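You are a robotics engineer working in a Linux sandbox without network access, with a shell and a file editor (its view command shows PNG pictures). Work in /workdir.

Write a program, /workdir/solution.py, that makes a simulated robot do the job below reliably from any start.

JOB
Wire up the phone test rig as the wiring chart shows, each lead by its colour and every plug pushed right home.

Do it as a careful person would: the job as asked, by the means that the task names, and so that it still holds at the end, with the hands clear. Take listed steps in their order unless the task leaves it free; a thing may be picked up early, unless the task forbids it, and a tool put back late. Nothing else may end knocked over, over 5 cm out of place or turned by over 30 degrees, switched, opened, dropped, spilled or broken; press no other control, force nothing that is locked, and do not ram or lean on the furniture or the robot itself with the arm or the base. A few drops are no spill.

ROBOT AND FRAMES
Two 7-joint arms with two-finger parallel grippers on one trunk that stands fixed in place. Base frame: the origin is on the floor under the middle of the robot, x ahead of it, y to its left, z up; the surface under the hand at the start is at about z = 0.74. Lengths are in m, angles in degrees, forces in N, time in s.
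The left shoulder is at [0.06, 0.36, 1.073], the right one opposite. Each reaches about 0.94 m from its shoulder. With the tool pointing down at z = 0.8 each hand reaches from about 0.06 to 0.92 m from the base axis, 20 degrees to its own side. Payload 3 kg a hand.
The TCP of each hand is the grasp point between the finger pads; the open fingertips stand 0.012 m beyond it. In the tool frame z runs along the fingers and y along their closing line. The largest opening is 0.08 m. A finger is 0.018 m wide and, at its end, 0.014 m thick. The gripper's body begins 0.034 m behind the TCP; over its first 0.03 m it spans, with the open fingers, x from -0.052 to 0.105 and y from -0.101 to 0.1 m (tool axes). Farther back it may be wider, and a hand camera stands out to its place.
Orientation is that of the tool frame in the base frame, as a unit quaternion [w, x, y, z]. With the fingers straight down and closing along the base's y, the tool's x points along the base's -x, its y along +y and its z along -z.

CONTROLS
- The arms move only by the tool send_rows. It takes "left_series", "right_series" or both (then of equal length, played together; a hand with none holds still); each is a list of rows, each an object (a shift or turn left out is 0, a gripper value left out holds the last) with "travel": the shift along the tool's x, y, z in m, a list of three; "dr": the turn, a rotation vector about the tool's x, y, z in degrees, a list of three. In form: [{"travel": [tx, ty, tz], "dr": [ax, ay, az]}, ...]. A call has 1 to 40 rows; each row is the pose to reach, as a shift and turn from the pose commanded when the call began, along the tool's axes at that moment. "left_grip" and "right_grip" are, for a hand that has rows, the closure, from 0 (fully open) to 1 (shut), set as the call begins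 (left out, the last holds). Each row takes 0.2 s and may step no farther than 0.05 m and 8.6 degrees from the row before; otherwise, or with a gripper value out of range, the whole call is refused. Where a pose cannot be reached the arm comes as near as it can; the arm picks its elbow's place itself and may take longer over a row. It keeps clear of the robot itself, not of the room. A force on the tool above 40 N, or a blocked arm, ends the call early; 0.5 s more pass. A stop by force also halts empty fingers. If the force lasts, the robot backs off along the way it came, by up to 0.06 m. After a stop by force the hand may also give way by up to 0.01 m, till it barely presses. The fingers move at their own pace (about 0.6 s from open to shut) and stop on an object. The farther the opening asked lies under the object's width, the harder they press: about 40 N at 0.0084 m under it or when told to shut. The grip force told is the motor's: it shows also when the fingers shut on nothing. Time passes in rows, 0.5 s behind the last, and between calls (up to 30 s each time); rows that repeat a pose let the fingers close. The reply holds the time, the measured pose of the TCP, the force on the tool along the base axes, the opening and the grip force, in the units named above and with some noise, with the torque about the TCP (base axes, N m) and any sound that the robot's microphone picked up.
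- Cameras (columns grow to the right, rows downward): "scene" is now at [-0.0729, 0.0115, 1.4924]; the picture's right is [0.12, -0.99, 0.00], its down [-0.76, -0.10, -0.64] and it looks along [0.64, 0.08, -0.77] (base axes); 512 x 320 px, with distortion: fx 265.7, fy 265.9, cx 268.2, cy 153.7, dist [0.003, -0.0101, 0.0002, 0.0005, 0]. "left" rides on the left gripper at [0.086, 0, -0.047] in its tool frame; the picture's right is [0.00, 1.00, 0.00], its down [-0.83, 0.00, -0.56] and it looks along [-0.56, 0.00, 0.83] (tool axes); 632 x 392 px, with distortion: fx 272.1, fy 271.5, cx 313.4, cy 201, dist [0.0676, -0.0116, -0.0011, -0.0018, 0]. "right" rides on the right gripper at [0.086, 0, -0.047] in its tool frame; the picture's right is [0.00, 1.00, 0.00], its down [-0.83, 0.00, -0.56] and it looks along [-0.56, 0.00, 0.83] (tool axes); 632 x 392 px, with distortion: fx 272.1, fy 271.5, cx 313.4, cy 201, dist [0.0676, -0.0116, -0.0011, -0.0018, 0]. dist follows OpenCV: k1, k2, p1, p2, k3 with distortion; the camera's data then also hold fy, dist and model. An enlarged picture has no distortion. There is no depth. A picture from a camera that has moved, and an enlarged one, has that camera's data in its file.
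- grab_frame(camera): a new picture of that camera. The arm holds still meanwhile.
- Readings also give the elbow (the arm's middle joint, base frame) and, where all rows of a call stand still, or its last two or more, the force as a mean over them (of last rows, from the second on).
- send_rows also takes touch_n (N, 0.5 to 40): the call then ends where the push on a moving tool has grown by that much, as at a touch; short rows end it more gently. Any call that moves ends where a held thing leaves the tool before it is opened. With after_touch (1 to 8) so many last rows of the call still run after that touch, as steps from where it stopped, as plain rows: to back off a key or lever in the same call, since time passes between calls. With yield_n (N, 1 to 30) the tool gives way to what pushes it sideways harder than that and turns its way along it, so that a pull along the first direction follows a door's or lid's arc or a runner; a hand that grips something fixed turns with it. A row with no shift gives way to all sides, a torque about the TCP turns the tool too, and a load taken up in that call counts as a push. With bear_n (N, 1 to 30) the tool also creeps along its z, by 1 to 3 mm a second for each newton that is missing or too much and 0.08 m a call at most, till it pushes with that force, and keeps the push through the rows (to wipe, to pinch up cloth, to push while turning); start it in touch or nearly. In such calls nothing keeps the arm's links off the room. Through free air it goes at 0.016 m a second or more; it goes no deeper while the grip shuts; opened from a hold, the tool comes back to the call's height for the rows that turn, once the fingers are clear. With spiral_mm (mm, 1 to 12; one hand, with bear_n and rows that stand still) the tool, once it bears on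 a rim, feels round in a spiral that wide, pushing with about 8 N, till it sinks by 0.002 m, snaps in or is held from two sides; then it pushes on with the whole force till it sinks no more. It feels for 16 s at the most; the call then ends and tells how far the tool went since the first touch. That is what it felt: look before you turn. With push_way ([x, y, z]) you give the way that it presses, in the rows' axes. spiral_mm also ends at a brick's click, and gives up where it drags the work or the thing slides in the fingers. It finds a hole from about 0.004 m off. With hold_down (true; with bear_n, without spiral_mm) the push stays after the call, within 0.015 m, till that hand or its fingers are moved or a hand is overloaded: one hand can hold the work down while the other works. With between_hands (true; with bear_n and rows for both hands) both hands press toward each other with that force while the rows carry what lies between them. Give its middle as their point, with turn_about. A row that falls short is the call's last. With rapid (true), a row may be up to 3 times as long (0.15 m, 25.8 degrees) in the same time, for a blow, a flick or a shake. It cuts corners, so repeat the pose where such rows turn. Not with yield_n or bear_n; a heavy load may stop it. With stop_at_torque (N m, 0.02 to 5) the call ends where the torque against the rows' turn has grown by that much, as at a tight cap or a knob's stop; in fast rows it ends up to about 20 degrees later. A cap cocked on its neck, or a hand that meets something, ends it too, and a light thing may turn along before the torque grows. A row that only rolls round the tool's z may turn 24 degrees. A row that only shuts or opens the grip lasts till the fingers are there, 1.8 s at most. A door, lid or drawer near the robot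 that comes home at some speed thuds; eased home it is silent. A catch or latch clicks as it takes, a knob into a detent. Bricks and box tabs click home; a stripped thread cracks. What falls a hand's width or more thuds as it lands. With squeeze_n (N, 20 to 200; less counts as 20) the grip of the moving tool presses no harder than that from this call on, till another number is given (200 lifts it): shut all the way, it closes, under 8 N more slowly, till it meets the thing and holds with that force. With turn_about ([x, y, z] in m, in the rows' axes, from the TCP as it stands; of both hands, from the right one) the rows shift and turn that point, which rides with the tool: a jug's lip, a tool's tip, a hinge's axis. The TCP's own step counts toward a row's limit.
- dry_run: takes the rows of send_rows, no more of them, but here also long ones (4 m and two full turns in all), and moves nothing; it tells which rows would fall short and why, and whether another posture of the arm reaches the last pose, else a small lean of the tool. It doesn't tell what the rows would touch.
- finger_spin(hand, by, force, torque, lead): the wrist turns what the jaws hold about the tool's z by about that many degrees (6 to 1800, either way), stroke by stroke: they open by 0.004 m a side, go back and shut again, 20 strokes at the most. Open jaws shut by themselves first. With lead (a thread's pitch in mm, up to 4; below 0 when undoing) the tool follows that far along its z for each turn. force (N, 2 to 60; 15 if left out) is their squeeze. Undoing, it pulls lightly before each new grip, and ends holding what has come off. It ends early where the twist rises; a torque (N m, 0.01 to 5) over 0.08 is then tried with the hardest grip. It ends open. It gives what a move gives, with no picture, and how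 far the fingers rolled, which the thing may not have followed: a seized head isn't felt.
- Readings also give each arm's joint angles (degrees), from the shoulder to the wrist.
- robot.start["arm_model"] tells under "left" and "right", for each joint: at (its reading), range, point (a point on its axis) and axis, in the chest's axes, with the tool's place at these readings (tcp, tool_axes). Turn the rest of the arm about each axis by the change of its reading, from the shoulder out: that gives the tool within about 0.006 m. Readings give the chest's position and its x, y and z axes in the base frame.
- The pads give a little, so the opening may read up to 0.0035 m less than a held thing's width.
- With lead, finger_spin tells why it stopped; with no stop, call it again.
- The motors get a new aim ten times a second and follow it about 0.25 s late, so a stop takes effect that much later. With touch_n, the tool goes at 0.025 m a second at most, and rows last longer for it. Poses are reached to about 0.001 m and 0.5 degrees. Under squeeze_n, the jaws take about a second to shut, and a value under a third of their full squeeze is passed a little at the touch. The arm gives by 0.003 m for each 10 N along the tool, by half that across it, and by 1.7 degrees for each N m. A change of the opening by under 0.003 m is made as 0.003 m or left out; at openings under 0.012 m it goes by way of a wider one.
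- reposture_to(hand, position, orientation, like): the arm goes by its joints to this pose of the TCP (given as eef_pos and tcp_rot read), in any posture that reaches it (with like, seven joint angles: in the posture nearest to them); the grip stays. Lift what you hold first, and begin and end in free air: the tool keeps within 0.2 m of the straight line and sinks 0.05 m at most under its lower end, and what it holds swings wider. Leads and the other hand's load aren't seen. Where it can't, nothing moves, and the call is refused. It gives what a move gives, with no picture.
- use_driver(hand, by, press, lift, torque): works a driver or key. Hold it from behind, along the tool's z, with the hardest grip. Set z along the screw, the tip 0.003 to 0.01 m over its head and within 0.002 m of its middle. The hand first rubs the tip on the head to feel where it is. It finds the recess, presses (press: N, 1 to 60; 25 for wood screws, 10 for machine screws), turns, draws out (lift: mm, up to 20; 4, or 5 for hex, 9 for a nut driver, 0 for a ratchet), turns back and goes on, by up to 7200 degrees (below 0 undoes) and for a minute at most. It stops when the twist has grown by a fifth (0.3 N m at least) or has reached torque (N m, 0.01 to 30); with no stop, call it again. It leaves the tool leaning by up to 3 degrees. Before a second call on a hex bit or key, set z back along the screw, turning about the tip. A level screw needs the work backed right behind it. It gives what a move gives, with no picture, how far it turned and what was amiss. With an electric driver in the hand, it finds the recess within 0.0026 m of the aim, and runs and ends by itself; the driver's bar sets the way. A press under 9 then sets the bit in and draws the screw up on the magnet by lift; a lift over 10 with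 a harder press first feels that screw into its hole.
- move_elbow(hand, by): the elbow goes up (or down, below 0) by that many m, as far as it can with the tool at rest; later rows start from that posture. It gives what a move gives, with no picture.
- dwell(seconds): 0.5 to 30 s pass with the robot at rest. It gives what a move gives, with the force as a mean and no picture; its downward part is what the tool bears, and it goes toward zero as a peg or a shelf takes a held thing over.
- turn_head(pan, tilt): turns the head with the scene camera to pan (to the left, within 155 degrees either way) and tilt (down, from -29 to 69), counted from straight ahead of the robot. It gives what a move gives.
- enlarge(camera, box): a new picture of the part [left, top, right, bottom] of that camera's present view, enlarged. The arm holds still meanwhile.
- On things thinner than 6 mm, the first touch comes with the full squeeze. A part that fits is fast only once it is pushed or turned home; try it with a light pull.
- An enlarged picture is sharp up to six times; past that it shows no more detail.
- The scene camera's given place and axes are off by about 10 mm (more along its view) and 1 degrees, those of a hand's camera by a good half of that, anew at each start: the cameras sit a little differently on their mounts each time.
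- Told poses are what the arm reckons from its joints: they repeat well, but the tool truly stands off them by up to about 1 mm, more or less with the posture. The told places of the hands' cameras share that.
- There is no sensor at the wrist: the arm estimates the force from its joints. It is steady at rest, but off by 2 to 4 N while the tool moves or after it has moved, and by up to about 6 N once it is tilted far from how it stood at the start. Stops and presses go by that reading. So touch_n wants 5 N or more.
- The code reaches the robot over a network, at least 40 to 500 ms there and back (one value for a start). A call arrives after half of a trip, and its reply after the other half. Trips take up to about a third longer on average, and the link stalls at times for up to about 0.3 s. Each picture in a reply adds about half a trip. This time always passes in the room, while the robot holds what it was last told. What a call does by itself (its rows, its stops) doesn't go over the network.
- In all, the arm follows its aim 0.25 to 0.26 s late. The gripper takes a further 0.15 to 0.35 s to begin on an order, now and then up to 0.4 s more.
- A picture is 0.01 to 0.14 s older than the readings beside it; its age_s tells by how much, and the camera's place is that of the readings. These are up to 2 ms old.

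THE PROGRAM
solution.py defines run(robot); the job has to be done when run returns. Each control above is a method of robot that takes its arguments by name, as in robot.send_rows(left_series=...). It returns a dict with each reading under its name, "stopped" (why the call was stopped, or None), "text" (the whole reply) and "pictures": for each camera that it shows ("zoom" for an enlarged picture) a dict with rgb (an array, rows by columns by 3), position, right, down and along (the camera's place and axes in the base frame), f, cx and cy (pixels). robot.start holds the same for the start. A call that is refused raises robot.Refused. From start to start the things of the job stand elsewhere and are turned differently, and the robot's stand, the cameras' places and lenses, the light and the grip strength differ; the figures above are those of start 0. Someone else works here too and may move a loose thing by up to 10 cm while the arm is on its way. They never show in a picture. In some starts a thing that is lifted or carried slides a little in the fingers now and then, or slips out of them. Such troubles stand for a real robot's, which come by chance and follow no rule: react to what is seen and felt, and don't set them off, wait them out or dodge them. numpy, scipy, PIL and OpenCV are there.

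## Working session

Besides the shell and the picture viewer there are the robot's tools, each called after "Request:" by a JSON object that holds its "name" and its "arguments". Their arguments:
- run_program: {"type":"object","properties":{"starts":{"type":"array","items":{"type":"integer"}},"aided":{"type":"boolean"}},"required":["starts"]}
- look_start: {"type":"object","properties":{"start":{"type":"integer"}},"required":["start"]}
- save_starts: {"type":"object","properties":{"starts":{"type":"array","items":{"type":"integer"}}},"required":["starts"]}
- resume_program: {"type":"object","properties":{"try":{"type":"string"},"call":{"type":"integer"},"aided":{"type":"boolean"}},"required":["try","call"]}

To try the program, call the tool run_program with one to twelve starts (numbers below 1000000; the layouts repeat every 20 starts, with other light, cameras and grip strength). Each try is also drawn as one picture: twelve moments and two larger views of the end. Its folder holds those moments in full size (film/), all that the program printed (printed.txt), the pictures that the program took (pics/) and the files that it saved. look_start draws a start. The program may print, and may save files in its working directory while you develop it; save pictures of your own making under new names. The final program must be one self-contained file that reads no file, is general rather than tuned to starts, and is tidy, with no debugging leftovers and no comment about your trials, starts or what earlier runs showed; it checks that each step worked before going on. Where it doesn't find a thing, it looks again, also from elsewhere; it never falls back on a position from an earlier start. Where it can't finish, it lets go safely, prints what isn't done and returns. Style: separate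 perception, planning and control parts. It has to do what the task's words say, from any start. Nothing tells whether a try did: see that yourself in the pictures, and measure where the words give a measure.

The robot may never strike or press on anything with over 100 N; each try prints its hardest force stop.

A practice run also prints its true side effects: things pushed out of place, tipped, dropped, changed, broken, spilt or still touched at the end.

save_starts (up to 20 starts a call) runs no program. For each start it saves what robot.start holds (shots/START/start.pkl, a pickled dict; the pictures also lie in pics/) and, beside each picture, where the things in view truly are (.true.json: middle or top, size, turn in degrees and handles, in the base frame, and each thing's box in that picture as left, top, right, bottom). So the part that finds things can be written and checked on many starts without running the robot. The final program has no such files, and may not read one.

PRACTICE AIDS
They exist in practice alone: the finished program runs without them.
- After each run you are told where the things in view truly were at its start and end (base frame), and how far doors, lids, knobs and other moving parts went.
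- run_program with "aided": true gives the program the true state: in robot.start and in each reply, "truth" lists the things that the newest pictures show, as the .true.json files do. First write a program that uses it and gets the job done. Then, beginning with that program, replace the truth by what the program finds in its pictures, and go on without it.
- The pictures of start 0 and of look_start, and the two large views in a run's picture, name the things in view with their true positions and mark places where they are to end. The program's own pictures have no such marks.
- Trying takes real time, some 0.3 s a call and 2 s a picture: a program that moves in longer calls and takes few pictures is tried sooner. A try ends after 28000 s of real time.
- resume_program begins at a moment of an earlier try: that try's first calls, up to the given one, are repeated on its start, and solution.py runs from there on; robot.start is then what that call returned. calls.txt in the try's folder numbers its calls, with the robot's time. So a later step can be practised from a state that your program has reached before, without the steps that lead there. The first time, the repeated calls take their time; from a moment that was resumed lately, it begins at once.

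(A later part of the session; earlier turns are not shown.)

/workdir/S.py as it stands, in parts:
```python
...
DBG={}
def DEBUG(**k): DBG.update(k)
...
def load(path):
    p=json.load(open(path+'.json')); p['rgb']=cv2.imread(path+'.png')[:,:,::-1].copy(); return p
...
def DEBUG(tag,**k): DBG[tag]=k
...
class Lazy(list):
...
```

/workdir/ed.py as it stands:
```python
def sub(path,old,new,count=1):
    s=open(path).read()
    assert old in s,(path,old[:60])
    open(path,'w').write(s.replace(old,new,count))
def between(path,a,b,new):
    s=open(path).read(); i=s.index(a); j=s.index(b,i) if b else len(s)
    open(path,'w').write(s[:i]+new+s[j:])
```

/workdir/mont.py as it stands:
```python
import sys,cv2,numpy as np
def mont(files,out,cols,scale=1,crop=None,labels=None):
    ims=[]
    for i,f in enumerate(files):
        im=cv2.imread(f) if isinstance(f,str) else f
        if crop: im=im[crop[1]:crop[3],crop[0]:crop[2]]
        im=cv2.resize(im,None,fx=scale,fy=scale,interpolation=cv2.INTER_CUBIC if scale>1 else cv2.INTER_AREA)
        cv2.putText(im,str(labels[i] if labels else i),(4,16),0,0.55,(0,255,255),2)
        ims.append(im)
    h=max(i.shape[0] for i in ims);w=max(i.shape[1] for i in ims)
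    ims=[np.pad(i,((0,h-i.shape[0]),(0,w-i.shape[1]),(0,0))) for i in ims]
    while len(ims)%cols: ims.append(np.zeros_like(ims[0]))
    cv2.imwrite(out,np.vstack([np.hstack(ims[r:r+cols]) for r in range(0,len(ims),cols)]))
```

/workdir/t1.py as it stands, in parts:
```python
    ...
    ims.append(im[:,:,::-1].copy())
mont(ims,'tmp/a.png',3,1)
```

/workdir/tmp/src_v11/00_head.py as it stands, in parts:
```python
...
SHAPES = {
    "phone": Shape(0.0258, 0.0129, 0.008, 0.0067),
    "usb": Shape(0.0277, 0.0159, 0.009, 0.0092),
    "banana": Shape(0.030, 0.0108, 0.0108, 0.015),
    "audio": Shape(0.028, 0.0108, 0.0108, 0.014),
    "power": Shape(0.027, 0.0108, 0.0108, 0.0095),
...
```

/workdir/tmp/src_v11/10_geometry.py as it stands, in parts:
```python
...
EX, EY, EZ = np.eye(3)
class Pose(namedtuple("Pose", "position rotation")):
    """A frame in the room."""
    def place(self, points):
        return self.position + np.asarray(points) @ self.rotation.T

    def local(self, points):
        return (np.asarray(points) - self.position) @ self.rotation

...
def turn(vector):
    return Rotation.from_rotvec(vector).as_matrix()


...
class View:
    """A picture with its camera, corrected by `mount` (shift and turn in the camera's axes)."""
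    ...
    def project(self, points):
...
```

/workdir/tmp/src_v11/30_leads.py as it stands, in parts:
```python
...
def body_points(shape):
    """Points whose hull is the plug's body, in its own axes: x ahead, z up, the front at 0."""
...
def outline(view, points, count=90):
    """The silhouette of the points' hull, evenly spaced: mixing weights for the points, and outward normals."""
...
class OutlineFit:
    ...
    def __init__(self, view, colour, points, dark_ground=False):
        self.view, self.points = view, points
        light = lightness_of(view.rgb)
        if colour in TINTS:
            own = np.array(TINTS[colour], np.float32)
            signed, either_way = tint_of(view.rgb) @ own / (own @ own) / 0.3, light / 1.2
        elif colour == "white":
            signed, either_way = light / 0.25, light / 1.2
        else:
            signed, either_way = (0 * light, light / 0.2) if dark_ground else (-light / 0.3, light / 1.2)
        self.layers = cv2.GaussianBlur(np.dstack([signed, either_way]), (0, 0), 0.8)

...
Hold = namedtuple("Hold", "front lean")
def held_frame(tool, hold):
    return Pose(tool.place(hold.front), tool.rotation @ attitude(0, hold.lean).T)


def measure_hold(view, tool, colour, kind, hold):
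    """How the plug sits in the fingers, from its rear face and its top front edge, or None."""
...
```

```bash
cd /workdir && cat t46.py t47.py S.py devwrap.py ed.py p2.py lg.sh
```

```text
# collect all sightings with truth
from S import *
import glob,os
D=pickle.load(open('tmp/sights.pkl','rb')) if os.path.exists('tmp/sights.pkl') else []
have={d['run'] for d in D}
for f in sorted(glob.glob('runs/*/log0.pkl')):
    run=f.split('/')[1]
    if run in have or run<'018': continue
    L=list(getlog(run))
    for n,l in enumerate(L):
        if l['tag']=='sight' and l.get('truth') and 'hold' in l:
            c=[t for t in l['truth'] if t['name'].endswith('plug') and np.linalg.norm(np.array(t['centre'])-l['pose'][0])<0.024]
            if c: t=min(c,key=lambda t:abs(t['centre'][1]-l['pose'][0][1])); D.append({**l,'truth':t,'run':run,'n':n,'second':L[n-1]['tag']=='sight'})
pickle.dump(D,open('tmp/sights.pkl','wb')); print(len(D))
from S import *
import sys
D=Lazy(pickle.load(open('tmp/sights.pkl','rb'))); R=[]; ims=[]
for i in range(len(D)):
    l=D[i]; t=l['truth']; c,k=t['name'].split()[:2]; tool=Pose(*l['pose']); h0=Hold(*l['hold']); v=View(l['pic'],l['mount']); s=SHAPES[k]
    h=measure_hold(v,tool,c,k,h0); d=DBG['hold']
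    tilt=90-t.get('tilt',90); half=(0.009+s.length+s.tip)/2
    f0=held_frame(tool,h0); dc=np.array(t['centre'])-f0.place([s.tip-half,0,0])
    e=1000*(held_frame(tool,h).place([s.tip-half,0,0])-t['centre']) if h else np.full(3,np.nan)
    bad=abs(abs(d['pitch'])-tilt)>3.5 or abs(e[2])>1.3 or h is None
    R.append([abs(d['pitch'])-tilt,*e])
    if bad: print(i,l['run'][:3]+l['run'][9:],l['n'],'2nd'*l['second'],c[0],k[:3],f"L{h0.lean:.0f} tilt{tilt} dz{dc[2]*1000:.1f} dx{dc[0]*1000:.1f}| p{d['pitch']:.1f} up{d['up']:.1f} sx{d['shift'][0]:.1f} q{d['q']:.2f} e{d['edge']:.2f} ez{e[2]:.1f}")
R=np.array(R); print(len(R),np.nanmedian(R,0),np.nanmedian(abs(R),0))
import glob as _g, json, pickle, time
DBG={}
def DEBUG(**k): DBG.update(k)
for _f in sorted(_g.glob('/workdir/src/*.py')): exec(compile(open(_f).read(),_f,'exec'))
from mont import mont
np.set_printoptions(precision=4,suppress=True,linewidth=200)
def load(path):
    p=json.load(open(path+'.json')); p['rgb']=cv2.imread(path+'.png')[:,:,::-1].copy(); return p
CAM_AXES=np.array([[0,1,0],[-0.828,0,-0.5607],[-0.5607,0,0.828]]).T
def toolframe(l,h):
    st=l['state']; q=st[h+'_tcp_rot']
    return np.array(st[h+'_eef_pos']),Rotation.from_quat([*q[1:],q[0]]).as_matrix()
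def tri(obs):
    A=np.zeros((3,3));b=np.zeros(3)
    for v,uv in obs:
        d=unit(v.rays([uv])[0]); M=np.eye(3)-np.outer(d,d); A+=M;b+=M@v.position
    return np.linalg.solve(A,b)
def true_plug(t):
    c,k=t['name'].split()[:2]; s=SHAPES[k]; yaw=wrap(t['yaw']+90)
    return Plug(c,k,np.array(t['centre'])+heading(yaw)*((0.009+s.length+s.tip)/2-s.tip),yaw,1)
def draw_pts(im,v,pts,col=(0,255,0)):
    w,n=outline(v,pts)
    for p in v.project(w@pts): cv2.circle(im,(int(p[0]*8),int(p[1]*8)),6,col,-1,cv2.LINE_AA,3)
def plug_pts(p): return p.front+body_points(SHAPES[p.kind])@turn(np.radians(p.yaw)*EZ).T
KINDS={'blue':['phone','usb'],'red':['banana'],'black':['banana'],'white':['usb','phone'],'yellow':['usb','power'],'green':['audio']}
def DEBUG(tag,**k): DBG[tag]=k
def getlog(run):
    L=sum((pickle.load(open(f,'rb')) for f in sorted(_g.glob(f'/workdir/runs/{run}/log*.pkl'))),[])
    return Lazy(L)
class Lazy(list):
    def __getitem__(s,i):
        l=list.__getitem__(s,i)
        if l['pic']['rgb'].ndim<3: l['pic']['rgb']=cv2.imdecode(l['pic']['rgb'],1)
        return l


# ---- development only
import pickle as _pk, traceback as _tb, time as _time
np.set_printoptions(precision=4,suppress=True,linewidth=250)
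_OUT=open('out.txt','w'); _LOG=[]; _ST={'t':0,'n':0}
def _fmt(v):
    if isinstance(v,(float,np.floating)): return f'{v:.4g}'
    if isinstance(v,np.ndarray): return str(np.round(v,4 if abs(v).max()<1.2 else 1))
    return str(v).replace('np.float64','').replace('array','').replace('\n','')
def DEBUG(tag,**k):
    print(f"{_ST['t']:.0f}s c{_ST['n']} p{len(_LOG)-1} {tag}",*[f'{a}={_fmt(b)}' for a,b in k.items()],file=_OUT,flush=True)
class _Rec:
    def __init__(s,r): s._r=r; s.start=r.start; s.Refused=r.Refused
    def __getattr__(s,name):
        def call(**k):
            import sys
            r=getattr(s._r,name)(**k); _ST['n']+=1; _ST['t']=r.get('time',_ST['t'])
            if name in('grab_frame','enlarge'):
                f=sys._getframe(1); loc={}
                if f.f_code.co_name=='look':
                    arm=f.f_locals['self']; loc={'ins':sorted(f.f_back.f_locals['self'].in_sockets()) if hasattr(f.f_back.f_locals.get('self'),'in_sockets') else None,'mount':arm.mount,'pose':tuple(arm.pose),'gap':arm.opening,'sockets':arm.sockets,'joints':arm.joints,'bulky':getattr(f.f_back.f_locals.get('self'),'bulky',None)}; f=f.f_back
                for a in('hold','plug','guess','k','kind'):
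                    if a in f.f_locals and isinstance(f.f_locals[a],(tuple,int,str,np.integer)): v=f.f_locals[a]; loc[a]=tuple(v) if isinstance(v,tuple) else v
                p=dict(r['pictures']['zoom' if name=='enlarge' else k['camera']]); p['rgb']=cv2.imencode('.png',p['rgb'])[1]
                _LOG.append(dict(cam=k['camera'],tag=f.f_code.co_name,pic=p,truth=r.get('truth'),t=_ST['t'],**loc))
            elif r.get('stopped') or r.get('heard'): DEBUG('  >>',stopped=r.get('stopped'),heard=r.get('heard'))
            return r
        return call
_run=run
def run(robot):
    try: _run(_Rec(robot))
    except Exception: print(_tb.format_exc()[-600:]); _tb.print_exc(file=_OUT)
    finally:
        DEBUG('finished',cpu=_time.process_time()); [_pk.dump(_LOG[i:i+70],open(f'log{i//70}.pkl','wb')) for i in range(0,len(_LOG),70)]
def sub(path,old,new,count=1):
    s=open(path).read()
    assert old in s,(path,old[:60])
    open(path,'w').write(s.replace(old,new,count))
def between(path,a,b,new):
    s=open(path).read(); i=s.index(a); j=s.index(b,i) if b else len(s)
    open(path,'w').write(s[:i]+new+s[j:])
import sys,re
# very short: one token per step
for run in sys.argv[2:]:
    out=[];n=0
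    for l in open(f'runs/{run}/out.txt'):
        m=re.search(r'^(\d+)s c(\d+) p(\d+) +(\S+)',l)
        if not m:
            if 'Error' in l: out.append(l.strip())
            continue
        if m[4]=='STEP':
            n+=1
            if n>int(sys.argv[1]): break
            k=re.search(r'k=(\d+)',l)[1]; g=[float(x) for x in re.findall(r'\((-?[\d.]+)\)',l)]
            e=re.search(r'entry=\[(.*?)\]',l); e=f'~{1000*sum(float(x)**2 for x in e[1].split())**.5:.0f}' if e else ''
            if 'shift=None' in l: out.append(f' {k}{e}'+(f'(c{g[5]:.0f},p{m[3]})' if g and g[5]>=40 else ''))
            else: out.append(f' S{k}{e}(p{m[3]},r{g[2]*1000:.0f},c{g[5]:.0f})')
        elif m[4]=='MISHAP':
            w=l.split('what=')[1]; out.append('!'+next((b for a,b in(('stopped','stop'),('short','reach'),("can't be",'NOSTEP'),('close on','grip'),('badly','bad'),('slipped','slip'),('longer','gone'),('holds','HOLD'),("wasn't",'lost'),('find','miss')) if a in w),'?')+f'[{m[3]}]')
        elif m[4]=='hooked' and out[-1]!='^': out.append('^')
        elif m[4]=='>>' and 'pop' in l: out.append('POP')
        elif m[4]=='>>' and 'its limit' in l: out.append('LIMIT')
        elif m[4]=='finished': out.append(f' | {m[1]}s')
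    print(run[4:],''.join(out))
#!/bin/bash
# lg.sh RUN FROM TO : compact log between robot times
awk -v a=${2:-0} -v b=${3:-99999} '{t=$1+0} t>=a && t<=b' runs/$1/out.txt | grep -v -E ' (costs|posture|plug|survey|  >>) ' | sed 's/np.float64//g; s/heard=None//; s/  */ /g; s/\[ /[/g' | cut -c1-${4:-150}
```

```bash
cd /workdir && cat > t47.py <<'E'
from S import *
import sys
D=Lazy(pickle.load(open('tmp/sights.pkl','rb'))); R=[]; ims=[]
for i in range(len(D)):
    l=D[i]; t=l['truth']; c,k=t['name'].split()[:2]; tool=Pose(*l['pose']); h0=Hold(*l['hold']); v=View(l['pic'],l['mount']); s=SHAPES[k]
    h=measure_hold(v,tool,c,k,h0); d=DBG['hold']
    tilt=90-t.get('tilt',90); half=(0.009+s.length+s.tip)/2
    f0=held_frame(tool,h0); dc=np.array(t['centre'])-f0.place([s.tip-half,0,0])
    e=1000*(held_frame(tool,h).place([s.tip-half,0,0])-t['centre']) if h else np.full(3,np.nan)
    # tip error
    truetip=np.array(t['centre'])+half*np.array([np.cos(np.radians(tilt)),0,-np.sin(np.radians(tilt))])
    et=1000*(held_frame(tool,h).place([s.tip,0,0])-truetip) if h else np.full(3,np.nan)
    bad=abs(d['pitch']+tilt)>3.5 or abs(et[2])>1.5 or h is None
    R.append([d['pitch']+tilt,*e,et[2]])
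    if bad: print(i,l['run'][:3]+l['run'][9:],l['n'],'2nd'*l['second'],c[0],k[:3],f"L{h0.lean:.0f} tilt{tilt} dz{dc[2]*1000:.1f} dx{dc[0]*1000:.1f}| p{d['pitch']:.1f} up{d['up']:.1f} sx{d['shift'][0]:.1f} q{d['q']:.2f} e{d['edge']:.2f} tipz{et[2]:.1f}")
R=np.array(R); print(len(R),np.nanmedian(R,0),np.nanmedian(abs(R),0),np.nanmean(abs(R),0))
E
time python3 t47.py; python3 -c "
import pickle
D=pickle.load(open('/workdir/tmp/sights.pkl','rb')); print(D[0]['truth'])"
```

```text
24 01814 73  w pho L16 tilt0 dz-0.3 dx-1.2| p0.5 up1.2 sx-1.6 q0.58 e1.00 tipz1.6
38 01815 123  y usb L16 tilt-4 dz-0.9 dx-1.0| p7.8 up-3.1 sx-0.1 q0.59 e0.99 tipz1.3
73 0182 46  y usb L16 tilt0 dz0.1 dx-1.3| p4.2 up-1.4 sx0.7 q0.63 e1.00 tipz1.3
90 0183 127  y usb L16 tilt0 dz-0.8 dx-1.6| p4.0 up-1.8 sx-1.7 q0.60 e0.98 tipz1.6
127 02661 65  b ban L28 tilt5 dz1.5 dx-0.8| p0.2 up1.8 sx6.4 q0.60 e0.81 tipz2.8
142 02670 154  b usb L24 tilt-4 dz-1.2 dx-1.6| p3.0 up0.5 sx-0.2 q0.65 e0.98 tipz2.0
164 02678 133  y pow L28 tilt2 dz0.1 dx-1.8| p-0.2 up1.2 sx-2.5 q0.75 e0.22 tipz1.8
166 028110 36  y usb L16 tilt0 dz0.7 dx-0.6| p4.8 up-1.9 sx-1.5 q0.67 e1.00 tipz0.3
177 028130 85  y pow L28 tilt13 dz2.9 dx0.2| p5.8 up-0.5 sx-0.0 q0.59 e0.80 tipz5.3
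187 028150 72  y pow L28 tilt-1 dz0.9 dx3.2| p-1.8 up-0.4 sx4.0 q0.68 e0.82 tipz-2.8
197 02890 36  y usb L16 tilt0 dz0.3 dx0.2| p4.5 up-1.8 sx-2.5 q0.58 e0.97 tipz0.8
218 03016 67  w usb L16 tilt9 dz2.0 dx-0.7| p0.5 up4.3 sx-1.4 q0.68 e1.00 tipz6.2
229 03212 129  w usb L16 tilt3 dz3.4 dx-1.6| p0.0 up-5.5 sx-2.9 q0.36 e0.17 tipznan
239 033110 82  w pho L28 tilt2 dz0.6 dx1.9| p2.0 up1.3 sx-3.9 q0.56 e0.59 tipz2.7
240 033110 83 2nd w pho L26 tilt4 dz-1.5 dx4.4| p6.8 up0.3 sx-2.2 q0.49 e0.57 tipz7.1
259 033150 79  y usb L16 tilt-26 dz-4.8 dx1.0| p5.2 up-3.7 sx6.9 q0.44 e0.72 tipznan
269 033150 216 2nd y usb L30 tilt7 dz-2.8 dx8.6| p0.0 up0.7 sx-6.6 q0.56 e0.00 tipz6.3
271 033150 280  w pho L16 tilt10 dz2.9 dx-1.1| p2.2 up5.9 sx2.4 q0.51 e0.93 tipznan
272 033150 289  w pho L16 tilt11 dz3.7 dx-0.5| p2.2 up6.5 sx3.0 q0.47 e0.59 tipznan
273 033150 298  w pho L16 tilt11 dz2.4 dx-0.1| p3.2 up5.7 sx2.9 q0.46 e0.60 tipznan
274 033150 308  w pho L28 tilt10 dz3.1 dx1.7| p5.5 up4.5 sx2.0 q0.59 e0.68 tipz8.0
275 033150 309 2nd w pho L22 tilt20 dz-3.7 dx-0.3| p2.2 up2.2 sx6.6 q0.58 e0.67 tipz14.3
277 033150 325  w pho L16 tilt10 dz3.0 dx-1.0| p3.2 up6.1 sx6.1 q0.49 e0.64 tipznan
278 033150 333  w pho L16 tilt12 dz3.4 dx-0.0| p-4.0 up5.9 sx6.8 q0.51 e0.63 tipznan
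279 033150 348  w pho L28 tilt12 dz2.9 dx3.6| p2.5 up5.5 sx6.1 q0.62 e0.96 tipz8.4
280 033150 349 2nd w pho L26 tilt25 dz-3.9 dx-0.2| p7.0 up-0.4 sx3.9 q0.54 e0.62 tipz16.2
281 033150 362  w pho L16 tilt15 dz3.6 dx-1.1| p3.8 up6.4 sx4.7 q0.56 e0.61 tipz10.3
282 033150 363 2nd w pho L12 tilt19 dz-2.4 dx-3.0| p11.5 up-0.0 sx0.5 q0.59 e0.62 tipz15.6
283 033150 376  w pho L16 tilt15 dz4.4 dx-0.4| p3.5 up6.3 sx4.6 q0.60 e0.63 tipz9.3
284 033150 377 2nd w pho L12 tilt19 dz-2.9 dx-2.4| p10.8 up-0.3 sx0.8 q0.60 e0.60 tipz15.4
285 033150 400  w pho L16 tilt9 dz2.1 dx-0.6| p3.0 up6.4 sx1.7 q0.54 e0.62 tipz9.3
286 033150 401 2nd w pho L13 tilt12 dz-4.5 dx-1.4| p2.5 up5.1 sx0.2 q0.50 e0.65 tipznan
287 033150 408  w pho L16 tilt10 dz2.6 dx-0.5| p3.8 up5.6 sx6.5 q0.47 e0.58 tipznan
298 03370 36  w usb L28 tilt1 dz0.2 dx-1.0| p1.2 up1.7 sx-7.1 q0.52 e0.74 tipz2.7
299 03370 37 2nd w usb L27 tilt2 dz-1.9 dx4.1| p4.2 up0.4 sx-2.4 q0.50 e0.72 tipz5.8
300 03370 49  w usb L28 tilt6 dz1.5 dx-2.4| p-0.5 up3.1 sx-1.9 q0.71 e0.78 tipz3.5
301 03370 50 2nd w usb L28 tilt5 dz-2.0 dx-1.6| p1.5 up-0.2 sx-1.2 q0.70 e0.71 tipz4.9
303 03370 85  y usb L16 tilt0 dz0.5 dx-1.6| p4.2 up-1.5 sx-1.9 q0.59 e0.96 tipz0.7
308 03370 130  b usb L24 tilt0 dz0.4 dx-2.7| p0.5 up1.9 sx1.0 q0.72 e0.98 tipz1.8
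316 03390 89  w pho L28 tilt2 dz1.5 dx2.9| p0.8 up2.5 sx-2.3 q0.57 e0.61 tipz2.3
317 03390 90 2nd w pho L27 tilt3 dz-1.2 dx4.3| p6.5 up-0.0 sx-3.4 q0.55 e0.43 tipz6.1
336 [ 0.25    0.2497  0.1854 -0.0613  0.0928] [0.5    0.6239 0.4197 0.3893 0.4195] [1.683  0.9351 0.5212 0.6117 0.9415]
{'name': 'red banana plug', 'centre': [0.66, 0.022, 0.77], 'size': [0.011, 0.011, 0.054], 'yaw': -90.0, 'tilt': 90, 'foot_top_z': [0.765, 0.776]}
real	0m59.952s
user	1m51.472s
sys	0m5.531s
```

```bash
cd /workdir && cat mont.py | head -20; cat > t48.py <<'E'
from S import *
import sys
D=Lazy(pickle.load(open('tmp/sights.pkl','rb'))); ims=[]
for i in map(int,sys.argv[1:]):
    l=D[i]; t=l['truth']; c,k=t['name'].split()[:2]; tool=Pose(*l['pose']); h0=Hold(*l['hold']); v=View(l['pic'],l['mount']); s=SHAPES[k]
    h=measure_hold(v,tool,c,k,h0); d=DBG['hold']
    im=v.rgb[:,:,::-1].copy() if False else v.rgb.copy()
    if h:
        w,n=outline(v,held_frame(tool,h).place(body_points(s)),40)
        for p in v.project(w@held_frame(tool,h).place(body_points(s))): cv2.circle(im,(int(p[0]*8),int(p[1]*8)),10,(0,255,0),-1,cv2.LINE_AA,3)
    cv2.putText(im,f"{i} t{90-t.get('tilt',90)} p{d['pitch']:.1f}",(160,20),0,0.6,(255,0,0),2)
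    ims.append(im[:,150:482])
mont(ims,4,'tmp/a.png') if False else None
rows=[np.hstack((ims+[0*ims[0]]*4)[i:i+4]) for i in range(0,len(ims),4)]
cv2.imwrite('tmp/a.png',np.vstack(rows)[:,:,::-1])
E
python3 t48.py 218 271 274 281 239 240 299 317
```

```text
import sys,cv2,numpy as np
def mont(files,out,cols,scale=1,crop=None,labels=None):
    ims=[]
    for i,f in enumerate(files):
        im=cv2.imread(f) if isinstance(f,str) else f
        if crop: im=im[crop[1]:crop[3],crop[0]:crop[2]]
        im=cv2.resize(im,None,fx=scale,fy=scale,interpolation=cv2.INTER_CUBIC if scale>1 else cv2.INTER_AREA)
        cv2.putText(im,str(labels[i] if labels else i),(4,16),0,0.55,(0,255,255),2)
        ims.append(im)
    h=max(i.shape[0] for i in ims);w=max(i.shape[1] for i in ims)
    ims=[np.pad(i,((0,h-i.shape[0]),(0,w-i.shape[1]),(0,0))) for i in ims]
    while len(ims)%cols: ims.append(np.zeros_like(ims[0]))
    cv2.imwrite(out,np.vstack([np.hstack(ims[r:r+cols]) for r in range(0,len(ims),cols)]))
```

View /workdir/tmp/a.png

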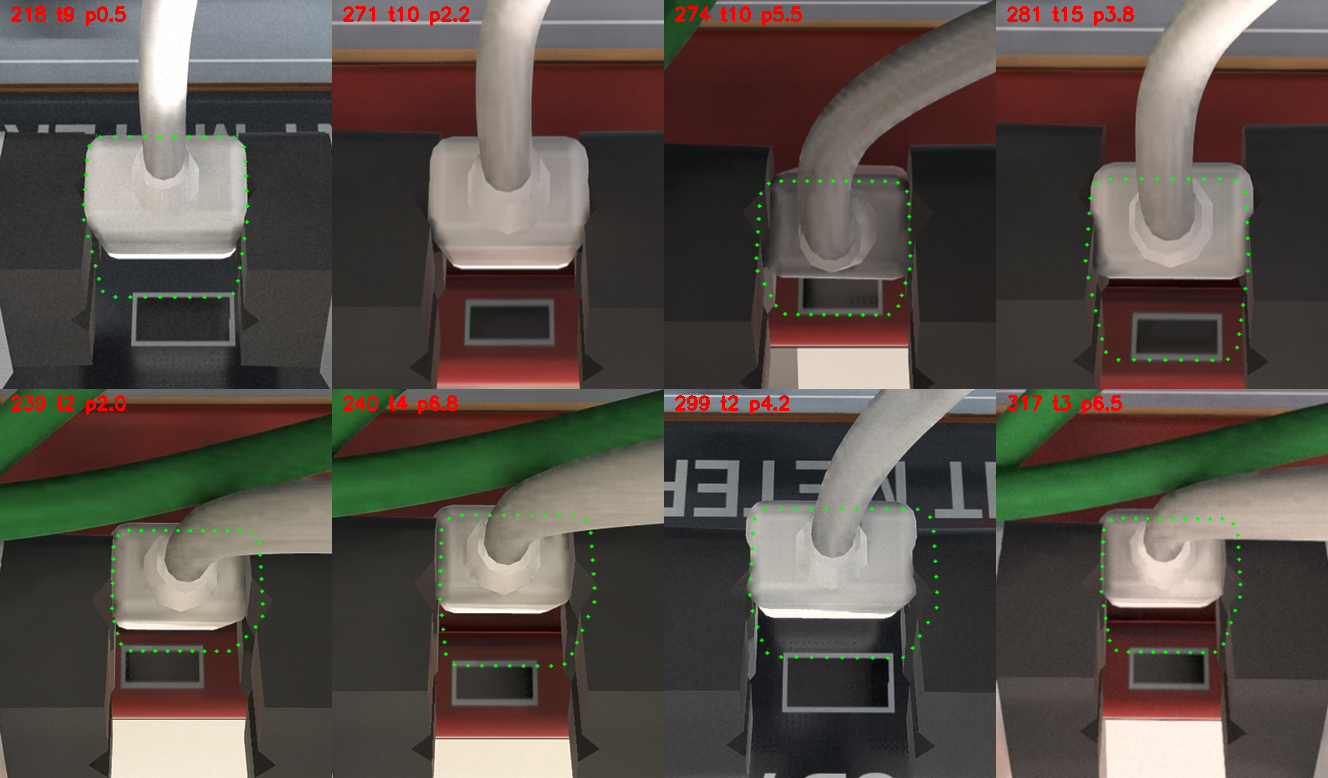

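```bash
cd /workdir && python3 - <<'E'
from ed import *
f='src/30_leads.py'
between(f,"    pitches, scores = np.arange(-12, 12.1, 0.25), []",None,'''    pitches, rows = np.arange(-20, 12.1, 0.25), []
    for pitch in pitches:
        front = frame.place(rear + (points[points[:, 0] > -0.002] + back) @ turn(-np.radians(pitch) * EY).T)
        weights, normals = outline(view, front)
        top = normals @ up > 0.75
        pixels, normals = view.project(weights[top] @ front), normals[top]
        inner, outer = (cv2.remap(colours, *(pixels + way * normals).T[:, None].astype(np.float32), cv2.INTER_LINEAR)[0]
                        for way in (-1.5, 1.5))
        alike = ((inner - own).std(1) < max(0.5 * own.std(), 0.1)) & ((inner - own).mean(1) > -0.5)
        edge = (np.tanh(np.linalg.norm(inner - outer, axis=1) / 0.5) * alike).mean()
        rows.append(((pixels @ up).max() - (rear_top @ up).max(), edge, 1 - alike.mean()))
    beyond, edges, foreign = np.transpose(rows)

    # Seen straight from behind, the front edge is hidden, and a faint match tells nothing. Up to that edge all has to
    # be of the plug's colour. A plug whose rear is high most likely points down.
    evidence = np.where((edges > 0.2) & (beyond > 5), edges, 0.0)
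    gaps = np.cumsum(foreign * (beyond > 5) * np.gradient(beyond))
    expected = -np.degrees(rear[2] / shape.length)
    pitch = pitches[((evidence + 0.2) * np.exp(-(gaps / 12) ** 2 - 0.5 * ((pitches - expected) / 8) ** 2)).argmax()]
    DEBUG("hold", shift=shift * 1000, q=quality, up=rear[2] * 1000, pitch=pitch, edge=max(evidence))
    if quality < 0.4 + 20 * abs(rear[2]):
        return None
    return Hold(tool.local(frame.place(rear + turn(-np.radians(pitch) * EY) @ back)), hold.lean - pitch)
''')
E
python3 t47.py
```

```text
5 0180 73  b pho L16 tilt0 dz0.7 dx0.0| p-14.2 up-0.4 sx-0.0 q0.77 e0.96 tipz-9.2
19 01810 171  b pho L16 tilt0 dz0.7 dx-0.4| p-11.5 up0.3 sx-0.0 q0.79 e0.92 tipz-6.9
24 01814 73  w pho L16 tilt0 dz-0.3 dx-1.2| p0.5 up1.2 sx-1.6 q0.58 e1.00 tipz1.6
29 01814 127  b pho L16 tilt0 dz0.0 dx-1.5| p-11.0 up-0.3 sx-0.2 q0.77 e0.88 tipz-6.6
38 01815 123  y usb L16 tilt-4 dz-0.9 dx-1.0| p7.8 up-3.1 sx-0.1 q0.59 e0.99 tipz1.3
44 01816 71  b pho L20 tilt0 dz0.4 dx0.2| p-10.8 up-0.7 sx1.1 q0.71 e1.00 tipz-7.3
54 01818 63  b pho L16 tilt0 dz-0.3 dx-0.7| p-12.5 up-0.1 sx0.6 q0.79 e0.94 tipz-6.9
63 01819 47  b pho L16 tilt0 dz0.6 dx-0.4| p-10.8 up-0.2 sx1.3 q0.70 e1.00 tipz-7.0
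72 0182 29  b pho L16 tilt0 dz-0.2 dx-1.0| p-14.0 up0.3 sx0.0 q0.79 e0.64 tipz-7.4
73 0182 46  y usb L16 tilt0 dz0.1 dx-1.3| p4.2 up-1.4 sx0.7 q0.63 e1.00 tipz1.3
82 0183 39  b pho L16 tilt0 dz0.1 dx-0.4| p-16.5 up0.0 sx0.9 q0.80 e0.95 tipz-9.3
90 0183 127  y usb L16 tilt0 dz-0.8 dx-1.6| p4.0 up-1.8 sx-1.7 q0.60 e0.98 tipz1.6
98 0187 89  b pho L16 tilt0 dz0.1 dx0.1| p-15.0 up-0.3 sx0.7 q0.79 e1.00 tipz-8.7
101 0187 135  y usb L28 tilt0 dz0.4 dx-0.4| p-2.2 up-0.0 sx3.3 q0.79 e0.62 tipz-1.9
112 0188 158  b pho L16 tilt0 dz0.7 dx-0.3| p-14.0 up-0.1 sx0.0 q0.80 e0.93 tipz-8.7
117 0189 63  b pho L16 tilt0 dz0.2 dx0.1| p-16.0 up-0.4 sx1.1 q0.77 e0.83 tipz-9.4
127 02661 65  b ban L28 tilt5 dz1.5 dx-0.8| p0.2 up1.8 sx6.4 q0.60 e0.81 tipz2.8
142 02670 154  b usb L24 tilt-4 dz-1.2 dx-1.6| p3.0 up0.5 sx-0.2 q0.65 e0.98 tipz2.0
143 02670 161  b pho L16 tilt-3 dz-0.4 dx-3.2| p-8.8 up-0.6 sx-2.0 q0.76 e0.57 tipz-6.2
155 02673 138  b pho L16 tilt0 dz0.4 dx-0.9| p-16.2 up0.4 sx-0.7 q0.80 e0.99 tipz-9.2
156 02678 29  b pho L16 tilt0 dz0.2 dx0.6| p-11.8 up0.2 sx1.5 q0.79 e0.96 tipz-6.6
164 02678 133  y pow L28 tilt2 dz0.1 dx-1.8| p-0.2 up1.2 sx-2.5 q0.75 e0.22 tipz1.8
166 028110 36  y usb L16 tilt0 dz0.7 dx-0.6| p4.8 up-1.9 sx-1.5 q0.67 e1.00 tipz0.3
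174 028110 163  b pho L16 tilt0 dz-0.2 dx-0.0| p-12.5 up-0.4 sx0.6 q0.78 e0.83 tipz-7.3
177 028130 85  y pow L28 tilt13 dz2.9 dx0.2| p5.8 up-0.5 sx-0.0 q0.59 e0.80 tipz5.3
184 028130 164  b pho L16 tilt0 dz0.9 dx0.0| p-16.0 up1.3 sx0.0 q0.80 e0.98 tipz-8.6
187 028150 72  y pow L28 tilt-1 dz0.9 dx3.2| p-1.8 up-0.4 sx4.0 q0.68 e0.82 tipz-2.8
193 028150 181  b pho L16 tilt0 dz0.0 dx-1.2| p-17.2 up0.2 sx-0.8 q0.81 e0.94 tipz-9.5
197 02890 36  y usb L16 tilt0 dz0.3 dx0.2| p4.5 up-1.8 sx-2.5 q0.58 e0.97 tipz0.8
207 02890 178  b pho L16 tilt-6 dz-1.9 dx0.2| p-9.8 up-3.3 sx1.3 q0.81 e0.82 tipz-9.1
229 03212 129  w usb L16 tilt3 dz3.4 dx-1.6| p11.5 up-5.5 sx-2.9 q0.36 e0.00 tipznan
242 033110 119  b ban L16 tilt0 dz0.1 dx-0.2| p5.2 up-0.5 sx0.9 q0.63 e0.50 tipz3.3
245 033110 143  b pho L16 tilt0 dz0.7 dx0.3| p-12.8 up0.2 sx0.2 q0.73 e0.86 tipz-7.6
247 033110 173  w pho L28 tilt2 dz2.9 dx0.4| p-6.5 up2.9 sx3.3 q0.58 e0.43 tipz-3.1
257 033130 130  b pho L16 tilt0 dz-0.3 dx-0.2| p-15.8 up1.1 sx0.2 q0.79 e0.97 tipz-7.3
259 033150 79  y usb L16 tilt-26 dz-4.8 dx1.0| p5.2 up-3.7 sx6.9 q0.44 e0.72 tipznan
268 033150 201  b pho L16 tilt0 dz0.2 dx-0.3| p-17.2 up0.1 sx-0.4 q0.82 e0.99 tipz-9.8
269 033150 216 2nd y usb L30 tilt7 dz-2.8 dx8.6| p-1.5 up0.7 sx-6.6 q0.56 e0.00 tipz5.3
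271 033150 280  w pho L16 tilt10 dz2.9 dx-1.1| p-13.0 up5.9 sx2.4 q0.51 e0.93 tipznan
272 033150 289  w pho L16 tilt11 dz3.7 dx-0.5| p-14.5 up6.5 sx3.0 q0.47 e0.59 tipznan
273 033150 298  w pho L16 tilt11 dz2.4 dx-0.1| p-12.8 up5.7 sx2.9 q0.46 e0.60 tipznan
275 033150 309 2nd w pho L22 tilt20 dz-3.7 dx-0.3| p-3.2 up2.2 sx6.6 q0.58 e0.67 tipz11.2
277 033150 325  w pho L16 tilt10 dz3.0 dx-1.0| p-13.5 up6.1 sx6.1 q0.49 e0.64 tipznan
278 033150 333  w pho L16 tilt12 dz3.4 dx-0.0| p-13.2 up5.9 sx6.8 q0.51 e0.63 tipznan
280 033150 349 2nd w pho L26 tilt25 dz-3.9 dx-0.2| p0.8 up-0.4 sx3.9 q0.54 e0.62 tipz12.6
282 033150 363 2nd w pho L12 tilt19 dz-2.4 dx-3.0| p-14.8 up-0.0 sx0.5 q0.59 e0.62 tipz0.8
284 033150 377 2nd w pho L12 tilt19 dz-2.9 dx-2.4| p-14.5 up-0.3 sx0.8 q0.60 e0.60 tipz1.2
285 033150 400  w pho L16 tilt9 dz2.1 dx-0.6| p-14.2 up6.4 sx1.7 q0.54 e0.62 tipz-0.4
286 033150 401 2nd w pho L13 tilt12 dz-4.5 dx-1.4| p-11.5 up5.1 sx0.2 q0.50 e0.65 tipznan
287 033150 408  w pho L16 tilt10 dz2.6 dx-0.5| p-12.8 up5.6 sx6.5 q0.47 e0.58 tipznan
288 03331 29  b pho L16 tilt0 dz0.0 dx-0.7| p-11.2 up0.0 sx0.6 q0.80 e1.00 tipz-6.4
298 03370 36  w usb L28 tilt1 dz0.2 dx-1.0| p1.0 up1.7 sx-7.1 q0.52 e0.74 tipz2.6
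300 03370 49  w usb L28 tilt6 dz1.5 dx-2.4| p-0.5 up3.1 sx-1.9 q0.71 e0.78 tipz3.5
301 03370 50 2nd w usb L28 tilt5 dz-2.0 dx-1.6| p1.2 up-0.2 sx-1.2 q0.70 e0.71 tipz4.7
303 03370 85  y usb L16 tilt0 dz0.5 dx-1.6| p4.2 up-1.5 sx-1.9 q0.59 e0.96 tipz0.7
308 03370 130  b usb L24 tilt0 dz0.4 dx-2.7| p0.2 up1.9 sx1.0 q0.72 e0.98 tipz1.7
316 03390 89  w pho L28 tilt2 dz1.5 dx2.9| p0.8 up2.5 sx-2.3 q0.57 e0.61 tipz2.3
322 03390 143  b pho L16 tilt0 dz0.9 dx0.1| p-14.5 up0.8 sx0.2 q0.78 e0.99 tipz-8.0
325 03391 29  b pho L16 tilt0 dz-0.1 dx-0.9| p-15.0 up-0.1 sx0.3 q0.77 e0.99 tipz-8.4
336 [ 0.25    0.1987  0.1854 -0.1398  0.0185] [0.5    0.6136 0.4197 0.4179 0.442 ] [1.9554 0.9244 0.5208 0.7017 1.1811]
```

```bash
cd /workdir && python3 - <<'E'
from ed import *
f='src/30_leads.py'
sub(f,"""    gaps = np.cumsum(foreign * (beyond > 5) * np.gradient(beyond))
    expected = -np.degrees(rear[2] / shape.length)
""","""    gaps = np.cumsum(foreign * (beyond > 5) * np.gradient(beyond)) * (colour == "white")
    expected = -np.degrees(max(rear[2] - 0.0015, 0) / shape.length)
""")
sub(f,"signed, either_way = light / 0.25, light / 1.2","signed, either_way = (light / 0.6, 0 * light) if dark_ground else (light / 0.25, light / 1.2)")
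E
python3 t47.py
```

```text
24 01814 73  w pho L16 tilt0 dz-0.3 dx-1.2| p0.5 up1.2 sx-1.6 q0.52 e1.00 tipz1.6
26 01814 105  w usb L28 tilt0 dz-0.5 dx-0.9| p-0.2 up2.9 sx5.4 q0.46 e0.78 tipz3.2
38 01815 123  y usb L16 tilt-4 dz-0.9 dx-1.0| p7.8 up-3.1 sx-0.1 q0.59 e0.99 tipz1.3
73 0182 46  y usb L16 tilt0 dz0.1 dx-1.3| p4.2 up-1.4 sx0.7 q0.63 e1.00 tipz1.3
90 0183 127  y usb L16 tilt0 dz-0.8 dx-1.6| p4.0 up-1.8 sx-1.7 q0.60 e0.98 tipz1.6
108 0188 122  w usb L16 tilt0 dz0.7 dx-6.9| p-15.5 up5.4 sx4.7 q0.37 e0.78 tipznan
121 0189 124  w pho L16 tilt-3 dz-0.4 dx-0.7| p-10.5 up4.5 sx2.8 q0.37 e0.66 tipznan
127 02661 65  b ban L28 tilt5 dz1.5 dx-0.8| p0.2 up1.8 sx6.4 q0.60 e0.81 tipz2.8
142 02670 154  b usb L24 tilt-4 dz-1.2 dx-1.6| p3.0 up0.5 sx-0.2 q0.65 e0.98 tipz2.0
164 02678 133  y pow L28 tilt2 dz0.1 dx-1.8| p-0.2 up1.2 sx-2.5 q0.75 e0.22 tipz1.8
166 028110 36  y usb L16 tilt0 dz0.7 dx-0.6| p4.8 up-1.9 sx-1.5 q0.67 e1.00 tipz0.3
177 028130 85  y pow L28 tilt13 dz2.9 dx0.2| p5.8 up-0.5 sx-0.0 q0.59 e0.80 tipz5.3
187 028150 72  y pow L28 tilt-1 dz0.9 dx3.2| p-1.8 up-0.4 sx4.0 q0.68 e0.82 tipz-2.8
197 02890 36  y usb L16 tilt0 dz0.3 dx0.2| p4.5 up-1.8 sx-2.5 q0.58 e0.97 tipz0.8
247 033110 173  w pho L28 tilt2 dz2.9 dx0.4| p-3.5 up3.0 sx-6.3 q0.45 e0.40 tipznan
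259 033150 79  y usb L16 tilt-26 dz-4.8 dx1.0| p5.2 up-3.7 sx6.9 q0.44 e0.72 tipznan
261 033150 128  w usb L28 tilt1 dz-0.1 dx-0.6| p0.2 up1.5 sx3.1 q0.44 e0.72 tipz2.2
269 033150 216 2nd y usb L30 tilt7 dz-2.8 dx8.6| p0.0 up0.7 sx-6.6 q0.56 e0.00 tipz6.3
271 033150 280  w pho L16 tilt10 dz2.9 dx-1.1| p-12.5 up5.9 sx2.3 q0.43 e0.86 tipznan
272 033150 289  w pho L16 tilt11 dz3.7 dx-0.5| p-12.5 up6.5 sx2.8 q0.40 e0.54 tipznan
273 033150 298  w pho L16 tilt11 dz2.4 dx-0.1| p-12.2 up5.7 sx2.4 q0.40 e0.54 tipznan
274 033150 308  w pho L28 tilt10 dz3.1 dx1.7| p-6.8 up4.5 sx1.8 q0.41 e0.67 tipznan
275 033150 309 2nd w pho L22 tilt20 dz-3.7 dx-0.3| p-6.2 up-0.4 sx6.0 q0.38 e0.61 tipznan
277 033150 325  w pho L16 tilt10 dz3.0 dx-1.0| p-12.5 up6.1 sx6.6 q0.42 e0.64 tipznan
278 033150 333  w pho L16 tilt12 dz3.4 dx-0.0| p-12.5 up6.2 sx2.7 q0.44 e0.60 tipznan
279 033150 348  w pho L28 tilt12 dz2.9 dx3.6| p1.0 up5.5 sx6.1 q0.45 e0.96 tipznan
280 033150 349 2nd w pho L26 tilt25 dz-3.9 dx-0.2| p0.8 up-0.4 sx3.9 q0.34 e0.62 tipznan
281 033150 362  w pho L16 tilt15 dz3.6 dx-1.1| p-12.2 up6.3 sx6.7 q0.49 e0.61 tipznan
282 033150 363 2nd w pho L12 tilt19 dz-2.4 dx-3.0| p-14.8 up-0.1 sx0.6 q0.48 e0.61 tipz0.8
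283 033150 376  w pho L16 tilt15 dz4.4 dx-0.4| p-12.2 up6.3 sx4.4 q0.49 e0.63 tipznan
284 033150 377 2nd w pho L12 tilt19 dz-2.9 dx-2.4| p-14.5 up-0.2 sx0.3 q0.50 e0.63 tipz1.3
285 033150 400  w pho L16 tilt9 dz2.1 dx-0.6| p-12.2 up5.9 sx1.2 q0.45 e0.61 tipznan
286 033150 401 2nd w pho L13 tilt12 dz-4.5 dx-1.4| p-14.2 up-0.7 sx0.9 q0.41 e0.60 tipznan
287 033150 408  w pho L16 tilt10 dz2.6 dx-0.5| p-12.2 up6.1 sx0.2 q0.42 e0.60 tipznan
298 03370 36  w usb L28 tilt1 dz0.2 dx-1.0| p1.0 up1.5 sx3.7 q0.46 e0.72 tipz2.4
299 03370 37 2nd w usb L27 tilt2 dz-1.9 dx4.1| p-2.8 up0.6 sx-6.6 q0.42 e0.69 tipz1.6
300 03370 49  w usb L28 tilt6 dz1.5 dx-2.4| p-0.5 up3.1 sx-1.9 q0.61 e0.78 tipz3.5
301 03370 50 2nd w usb L28 tilt5 dz-2.0 dx-1.6| p1.5 up-0.2 sx-0.8 q0.66 e0.71 tipz4.8
303 03370 85  y usb L16 tilt0 dz0.5 dx-1.6| p4.2 up-1.5 sx-1.9 q0.59 e0.96 tipz0.7
308 03370 130  b usb L24 tilt0 dz0.4 dx-2.7| p0.2 up1.9 sx1.0 q0.72 e0.98 tipz1.7
315 03390 83  w usb L16 tilt2 dz0.8 dx3.6| p-2.2 up1.4 sx4.9 q0.41 e0.96 tipznan
316 03390 89  w pho L28 tilt2 dz1.5 dx2.9| p0.2 up2.5 sx6.2 q0.49 e0.64 tipz2.0
336 [ 0.25    0.2477  0.1679 -0.0717  0.0764] [0.5    0.5884 0.4104 0.3725 0.4003] [1.0402 0.8757 0.5148 0.4933 0.5662]
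```

```bash
cd /workdir && python3 - <<'E'
from ed import *
f='src/30_leads.py'
sub(f,"signed, either_way = (light / 0.6, 0 * light) if dark_ground else (light / 0.25, light / 1.2)","signed, either_way = light / 0.25, light / 1.2")
sub(f,"quality < 0.4 + 20 * abs(rear[2])","quality < 0.4 + max(8 * rear[2], -20 * rear[2])")
E
python3 p2.py 60 033_start90 033_start150 033_start110 033_start70 033_start130; grep -h -B3 'its limit' runs/033_start90/out.txt runs/033_start150/out.txt | cut -c1-230
```

```text
start90  10 9 7~4 11 S8(p70,r43,c65) S6(p75,r15,c48)!grip[76] 6 8!miss[90] S8(p95,r51,c46)!grip[95] 4 5 3 1 0 2 S8(p155,r67,c58)!grip[155] S8(p160,r83,c75)LIMIT!grip[160] S8(p165,r51,c39) S8(p172,r75,c65)LIMIT!grip[172] S8(p179,r91,c82)!grip[179] S8(p186,r107,c98) S8(p193,r67,c55)LIMIT!grip[193] S8(p200,r83,c72)LIMIT!grip[200] S8(p207,r51,c38)!grip[207] S8(p214,r99,c87)!grip[214] S8(p221,r67,c55)!grip[221] S8(p228,r115,c103)!grip[228] 8~8(c165,p235)!gone[236] S8(p243,r83,c72)!grip[243] S8(p250,r131,c118)!grip[250] S8(p257,r51,c38)!grip[257] S8(p264,r99,c87)LIMIT!grip[264] S8(p271,r147,c141)^ 8~12!grip[278] 8~16!gone[284] S8~8(p289,r17,c18)!gone[290] 8~16!gone[296] S8~4(p301,r51,c46)!grip[301] S8(p306,r61,c51)!grip[306] S8(p311,r75,c64)!grip[311] 8~8(c83,p316)!gone[317] S8(p322,r91,c79)!grip[322] S8(p327,r59,c48)!grip[327] S8(p332,r107,c95)!grip[332] S8~8(p337,r43,c59) 8~0(c89,p342) 0 | 2216s
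start150  10!bad[36] S10(p46,r17,c0) 10 9 7~4!bad[79] S7(p87,r47,c34) 11 S7~16(p104,r55,c53)!grip[104] S8(p111,r43,c69) S6(p118,r15,c48) 6 8 S4~0(p148,r21,c33) 4 5 2 3 1 0 S7~4(p207,r85,c77) 7~8LIMITLIMIT!slip[216] S7~0(p221,r47,c105)!grip[221] S7(p226,r47,c50) S7~4(p231,r77,c144)!grip[231] 7 8!slip[252] S8(p257,r45,c50)POP!stop[257] S8~0(p267,r43,c35)POP 8!bad[280] 8!bad[289] 8!bad[298] 8~0!miss[309] 7 8!bad[325] 8~0!bad[333] S8~0(p338,r17,c5) 8~0!miss[349] S8(p354,r17,c12) 8!miss[363] S8(p368,r17,c0) 8!miss[377] S8~8(p382,r43,c38)!stop[382] S8~4(p387,r51,c45)!grip[387] S8(p392,r17,c0) 8!bad[401] 8!bad[408] S8(p413,r17,c0) S8(p419,r21,c4) | 2398s
start110  10 9 7~4 11 S8(p69,r43,c73) 6 8!miss[83] S8~8(p88,r21,c26)!gone[89] S8(p94,r43,c31)!grip[94] 4~0 5 3 1 0 2 8~4!gone[156] S8(p161,r43,c34)!grip[161] S8(p166,r59,c51) 8 | 1005s
start70  6!slip[37] 6 10 9 8 7~4 11 2 5 3 1 0 S4~20(p141,r121,c119)!stop[141] S4~24(p145,r81,c108) 4~4 S8(p168,r45,c50)POP!stop[168] 7 S8(p180,r45,c50) 8 | 1086s
start130  10 9 S8(p53,r43,c63) 6 8 7~4 11 4 5 3 1 0 2 | 846s
1082s c524 p160 close d=[-1.8 -1.   0. ] yaw=1.994 q=0.7369 was=0.7838
1082s c524 p160 posture room=28 same=True
1082s c524 p160 STEP k=8 shift=[ 0.4187 -0.173   0.7537] grasp=((-76.988), (0.0), (0.083), (0.004), (0.013), (74.798)) entry=None draw=0.008 bl=set() at=[ 0.522  -0.2695  0.744 ]
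1094s c527 p160   >> stopped=stopped in row 2 (right hand): the force on the tool passed its limit at 40 N (the readings are from after the stop); the commanded pose is now the measured one heard=None
--
1152s c552 p172 close d=[ 9.4 13.   0. ] yaw=12.92 q=0.5374 was=0
1152s c552 p172 posture room=24 same=False
1152s c552 p172 STEP k=8 shift=[ 0.4235 -0.1781  0.7537] grasp=((-64.96), (0.0), (0.075), (0.004), (0.013), (64.994)) entry=None draw=0.026 bl=set() at=[ 0.5238 -0.2681  0.744 ]
1165s c556 p172   >> stopped=stopped in row 1 (right hand): the force on the tool passed its limit at 40 N (the readings are from after the stop); the commanded pose is now the measured one heard=None
--
1264s c599 p193 posture room=22 same=False
1264s c599 p193 STEP k=8 shift=[ 0.4214 -0.1793  0.7537] grasp=((-52.162), (0.0), (0.067), (0.004), (0.013), (55.074)) entry=None draw=0.008 bl=set() at=[ 0.5102 -0.2659  0.744 ]
1282s c603 p193 gripped gap=0 force=[-1.1  2.7  2.8] err=[-0.4585  0.6321  0.5   ]
1283s c604 p193   >> stopped=stopped in row 1 (right hand): the force on the tool passed its limit at 67 N (the readings are from after the stop); the commanded pose is now the measured one heard=None
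--
1303s c615 p200 close d=[ 3.  -1.2  0. ] yaw=7.671 q=0.7337 was=0
1303s c615 p200 posture room=26 same=True
1303s c615 p200 STEP k=8 shift=[ 0.4177 -0.1815  0.7537] grasp=((-57.673), (0.0), (0.083), (0.004), (0.013), (71.901)) entry=None draw=0.008 bl=set() at=[ 0.5124 -0.267   0.744 ]
1315s c618 p200   >> stopped=stopped in row 1 (right hand): the force on the tool passed its limit at 40 N (the readings are from after the stop); the commanded pose is now the measured one heard=None
--
1605s c749 p264 posture room=26 same=True
1605s c749 p264 STEP k=8 shift=[ 0.4155 -0.1513  0.7537] grasp=((-54.174), (0.0), (0.099), (0.004), (0.013), (87.376)) entry=None draw=0.008 bl=set() at=[ 0.5129 -0.2668  0.744 ]
1617s c752 p264 gripped gap=0 force=[0.1 1.5 2.1] err=[-0.112  -0.6638  0.4   ]
1619s c753 p264   >> stopped=stopped in row 1 (right hand): the force on the tool passed its limit at 41 N (the readings are from after the stop); the commanded pose is now the measured one heard=None
--
1059s c590 p214 gripped gap=0.0147 force=[-0.8 -0.3  3.2] err=[0.5964 0.3287 0.9857]
1073s c593 p215 hold shift=[-4.5 -0.8  2.7] q=0.5235 up=2.558 pitch=-1.5 edge=0.4953
1073s c593 p215 socket score=0.6334 shift=[ 0.      0.3463 -0.2037]
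1078s c596 p215   >> stopped=stopped in row 8 (right hand): the force on the tool passed its limit at 40 N (the readings are from after the stop); the commanded pose is now the measured one heard=None
1078s c596 p215 probe at=[-16.5   1.4  -0.1] push=-23.2 heard=None
1081s c599 p216 hold shift=[-6.6 -0.2  0.9] q=0.5554 up=0.7156 pitch=0 edge=0
1081s c599 p216 socket score=0.6406 shift=[ 0.      0.2689 -0.3956]
1086s c602 p216   >> stopped=stopped in row 7 (right hand): the force on the tool passed its limit at 44 N (the readings are from after the stop); the commanded pose is now the measured one heard=None
```

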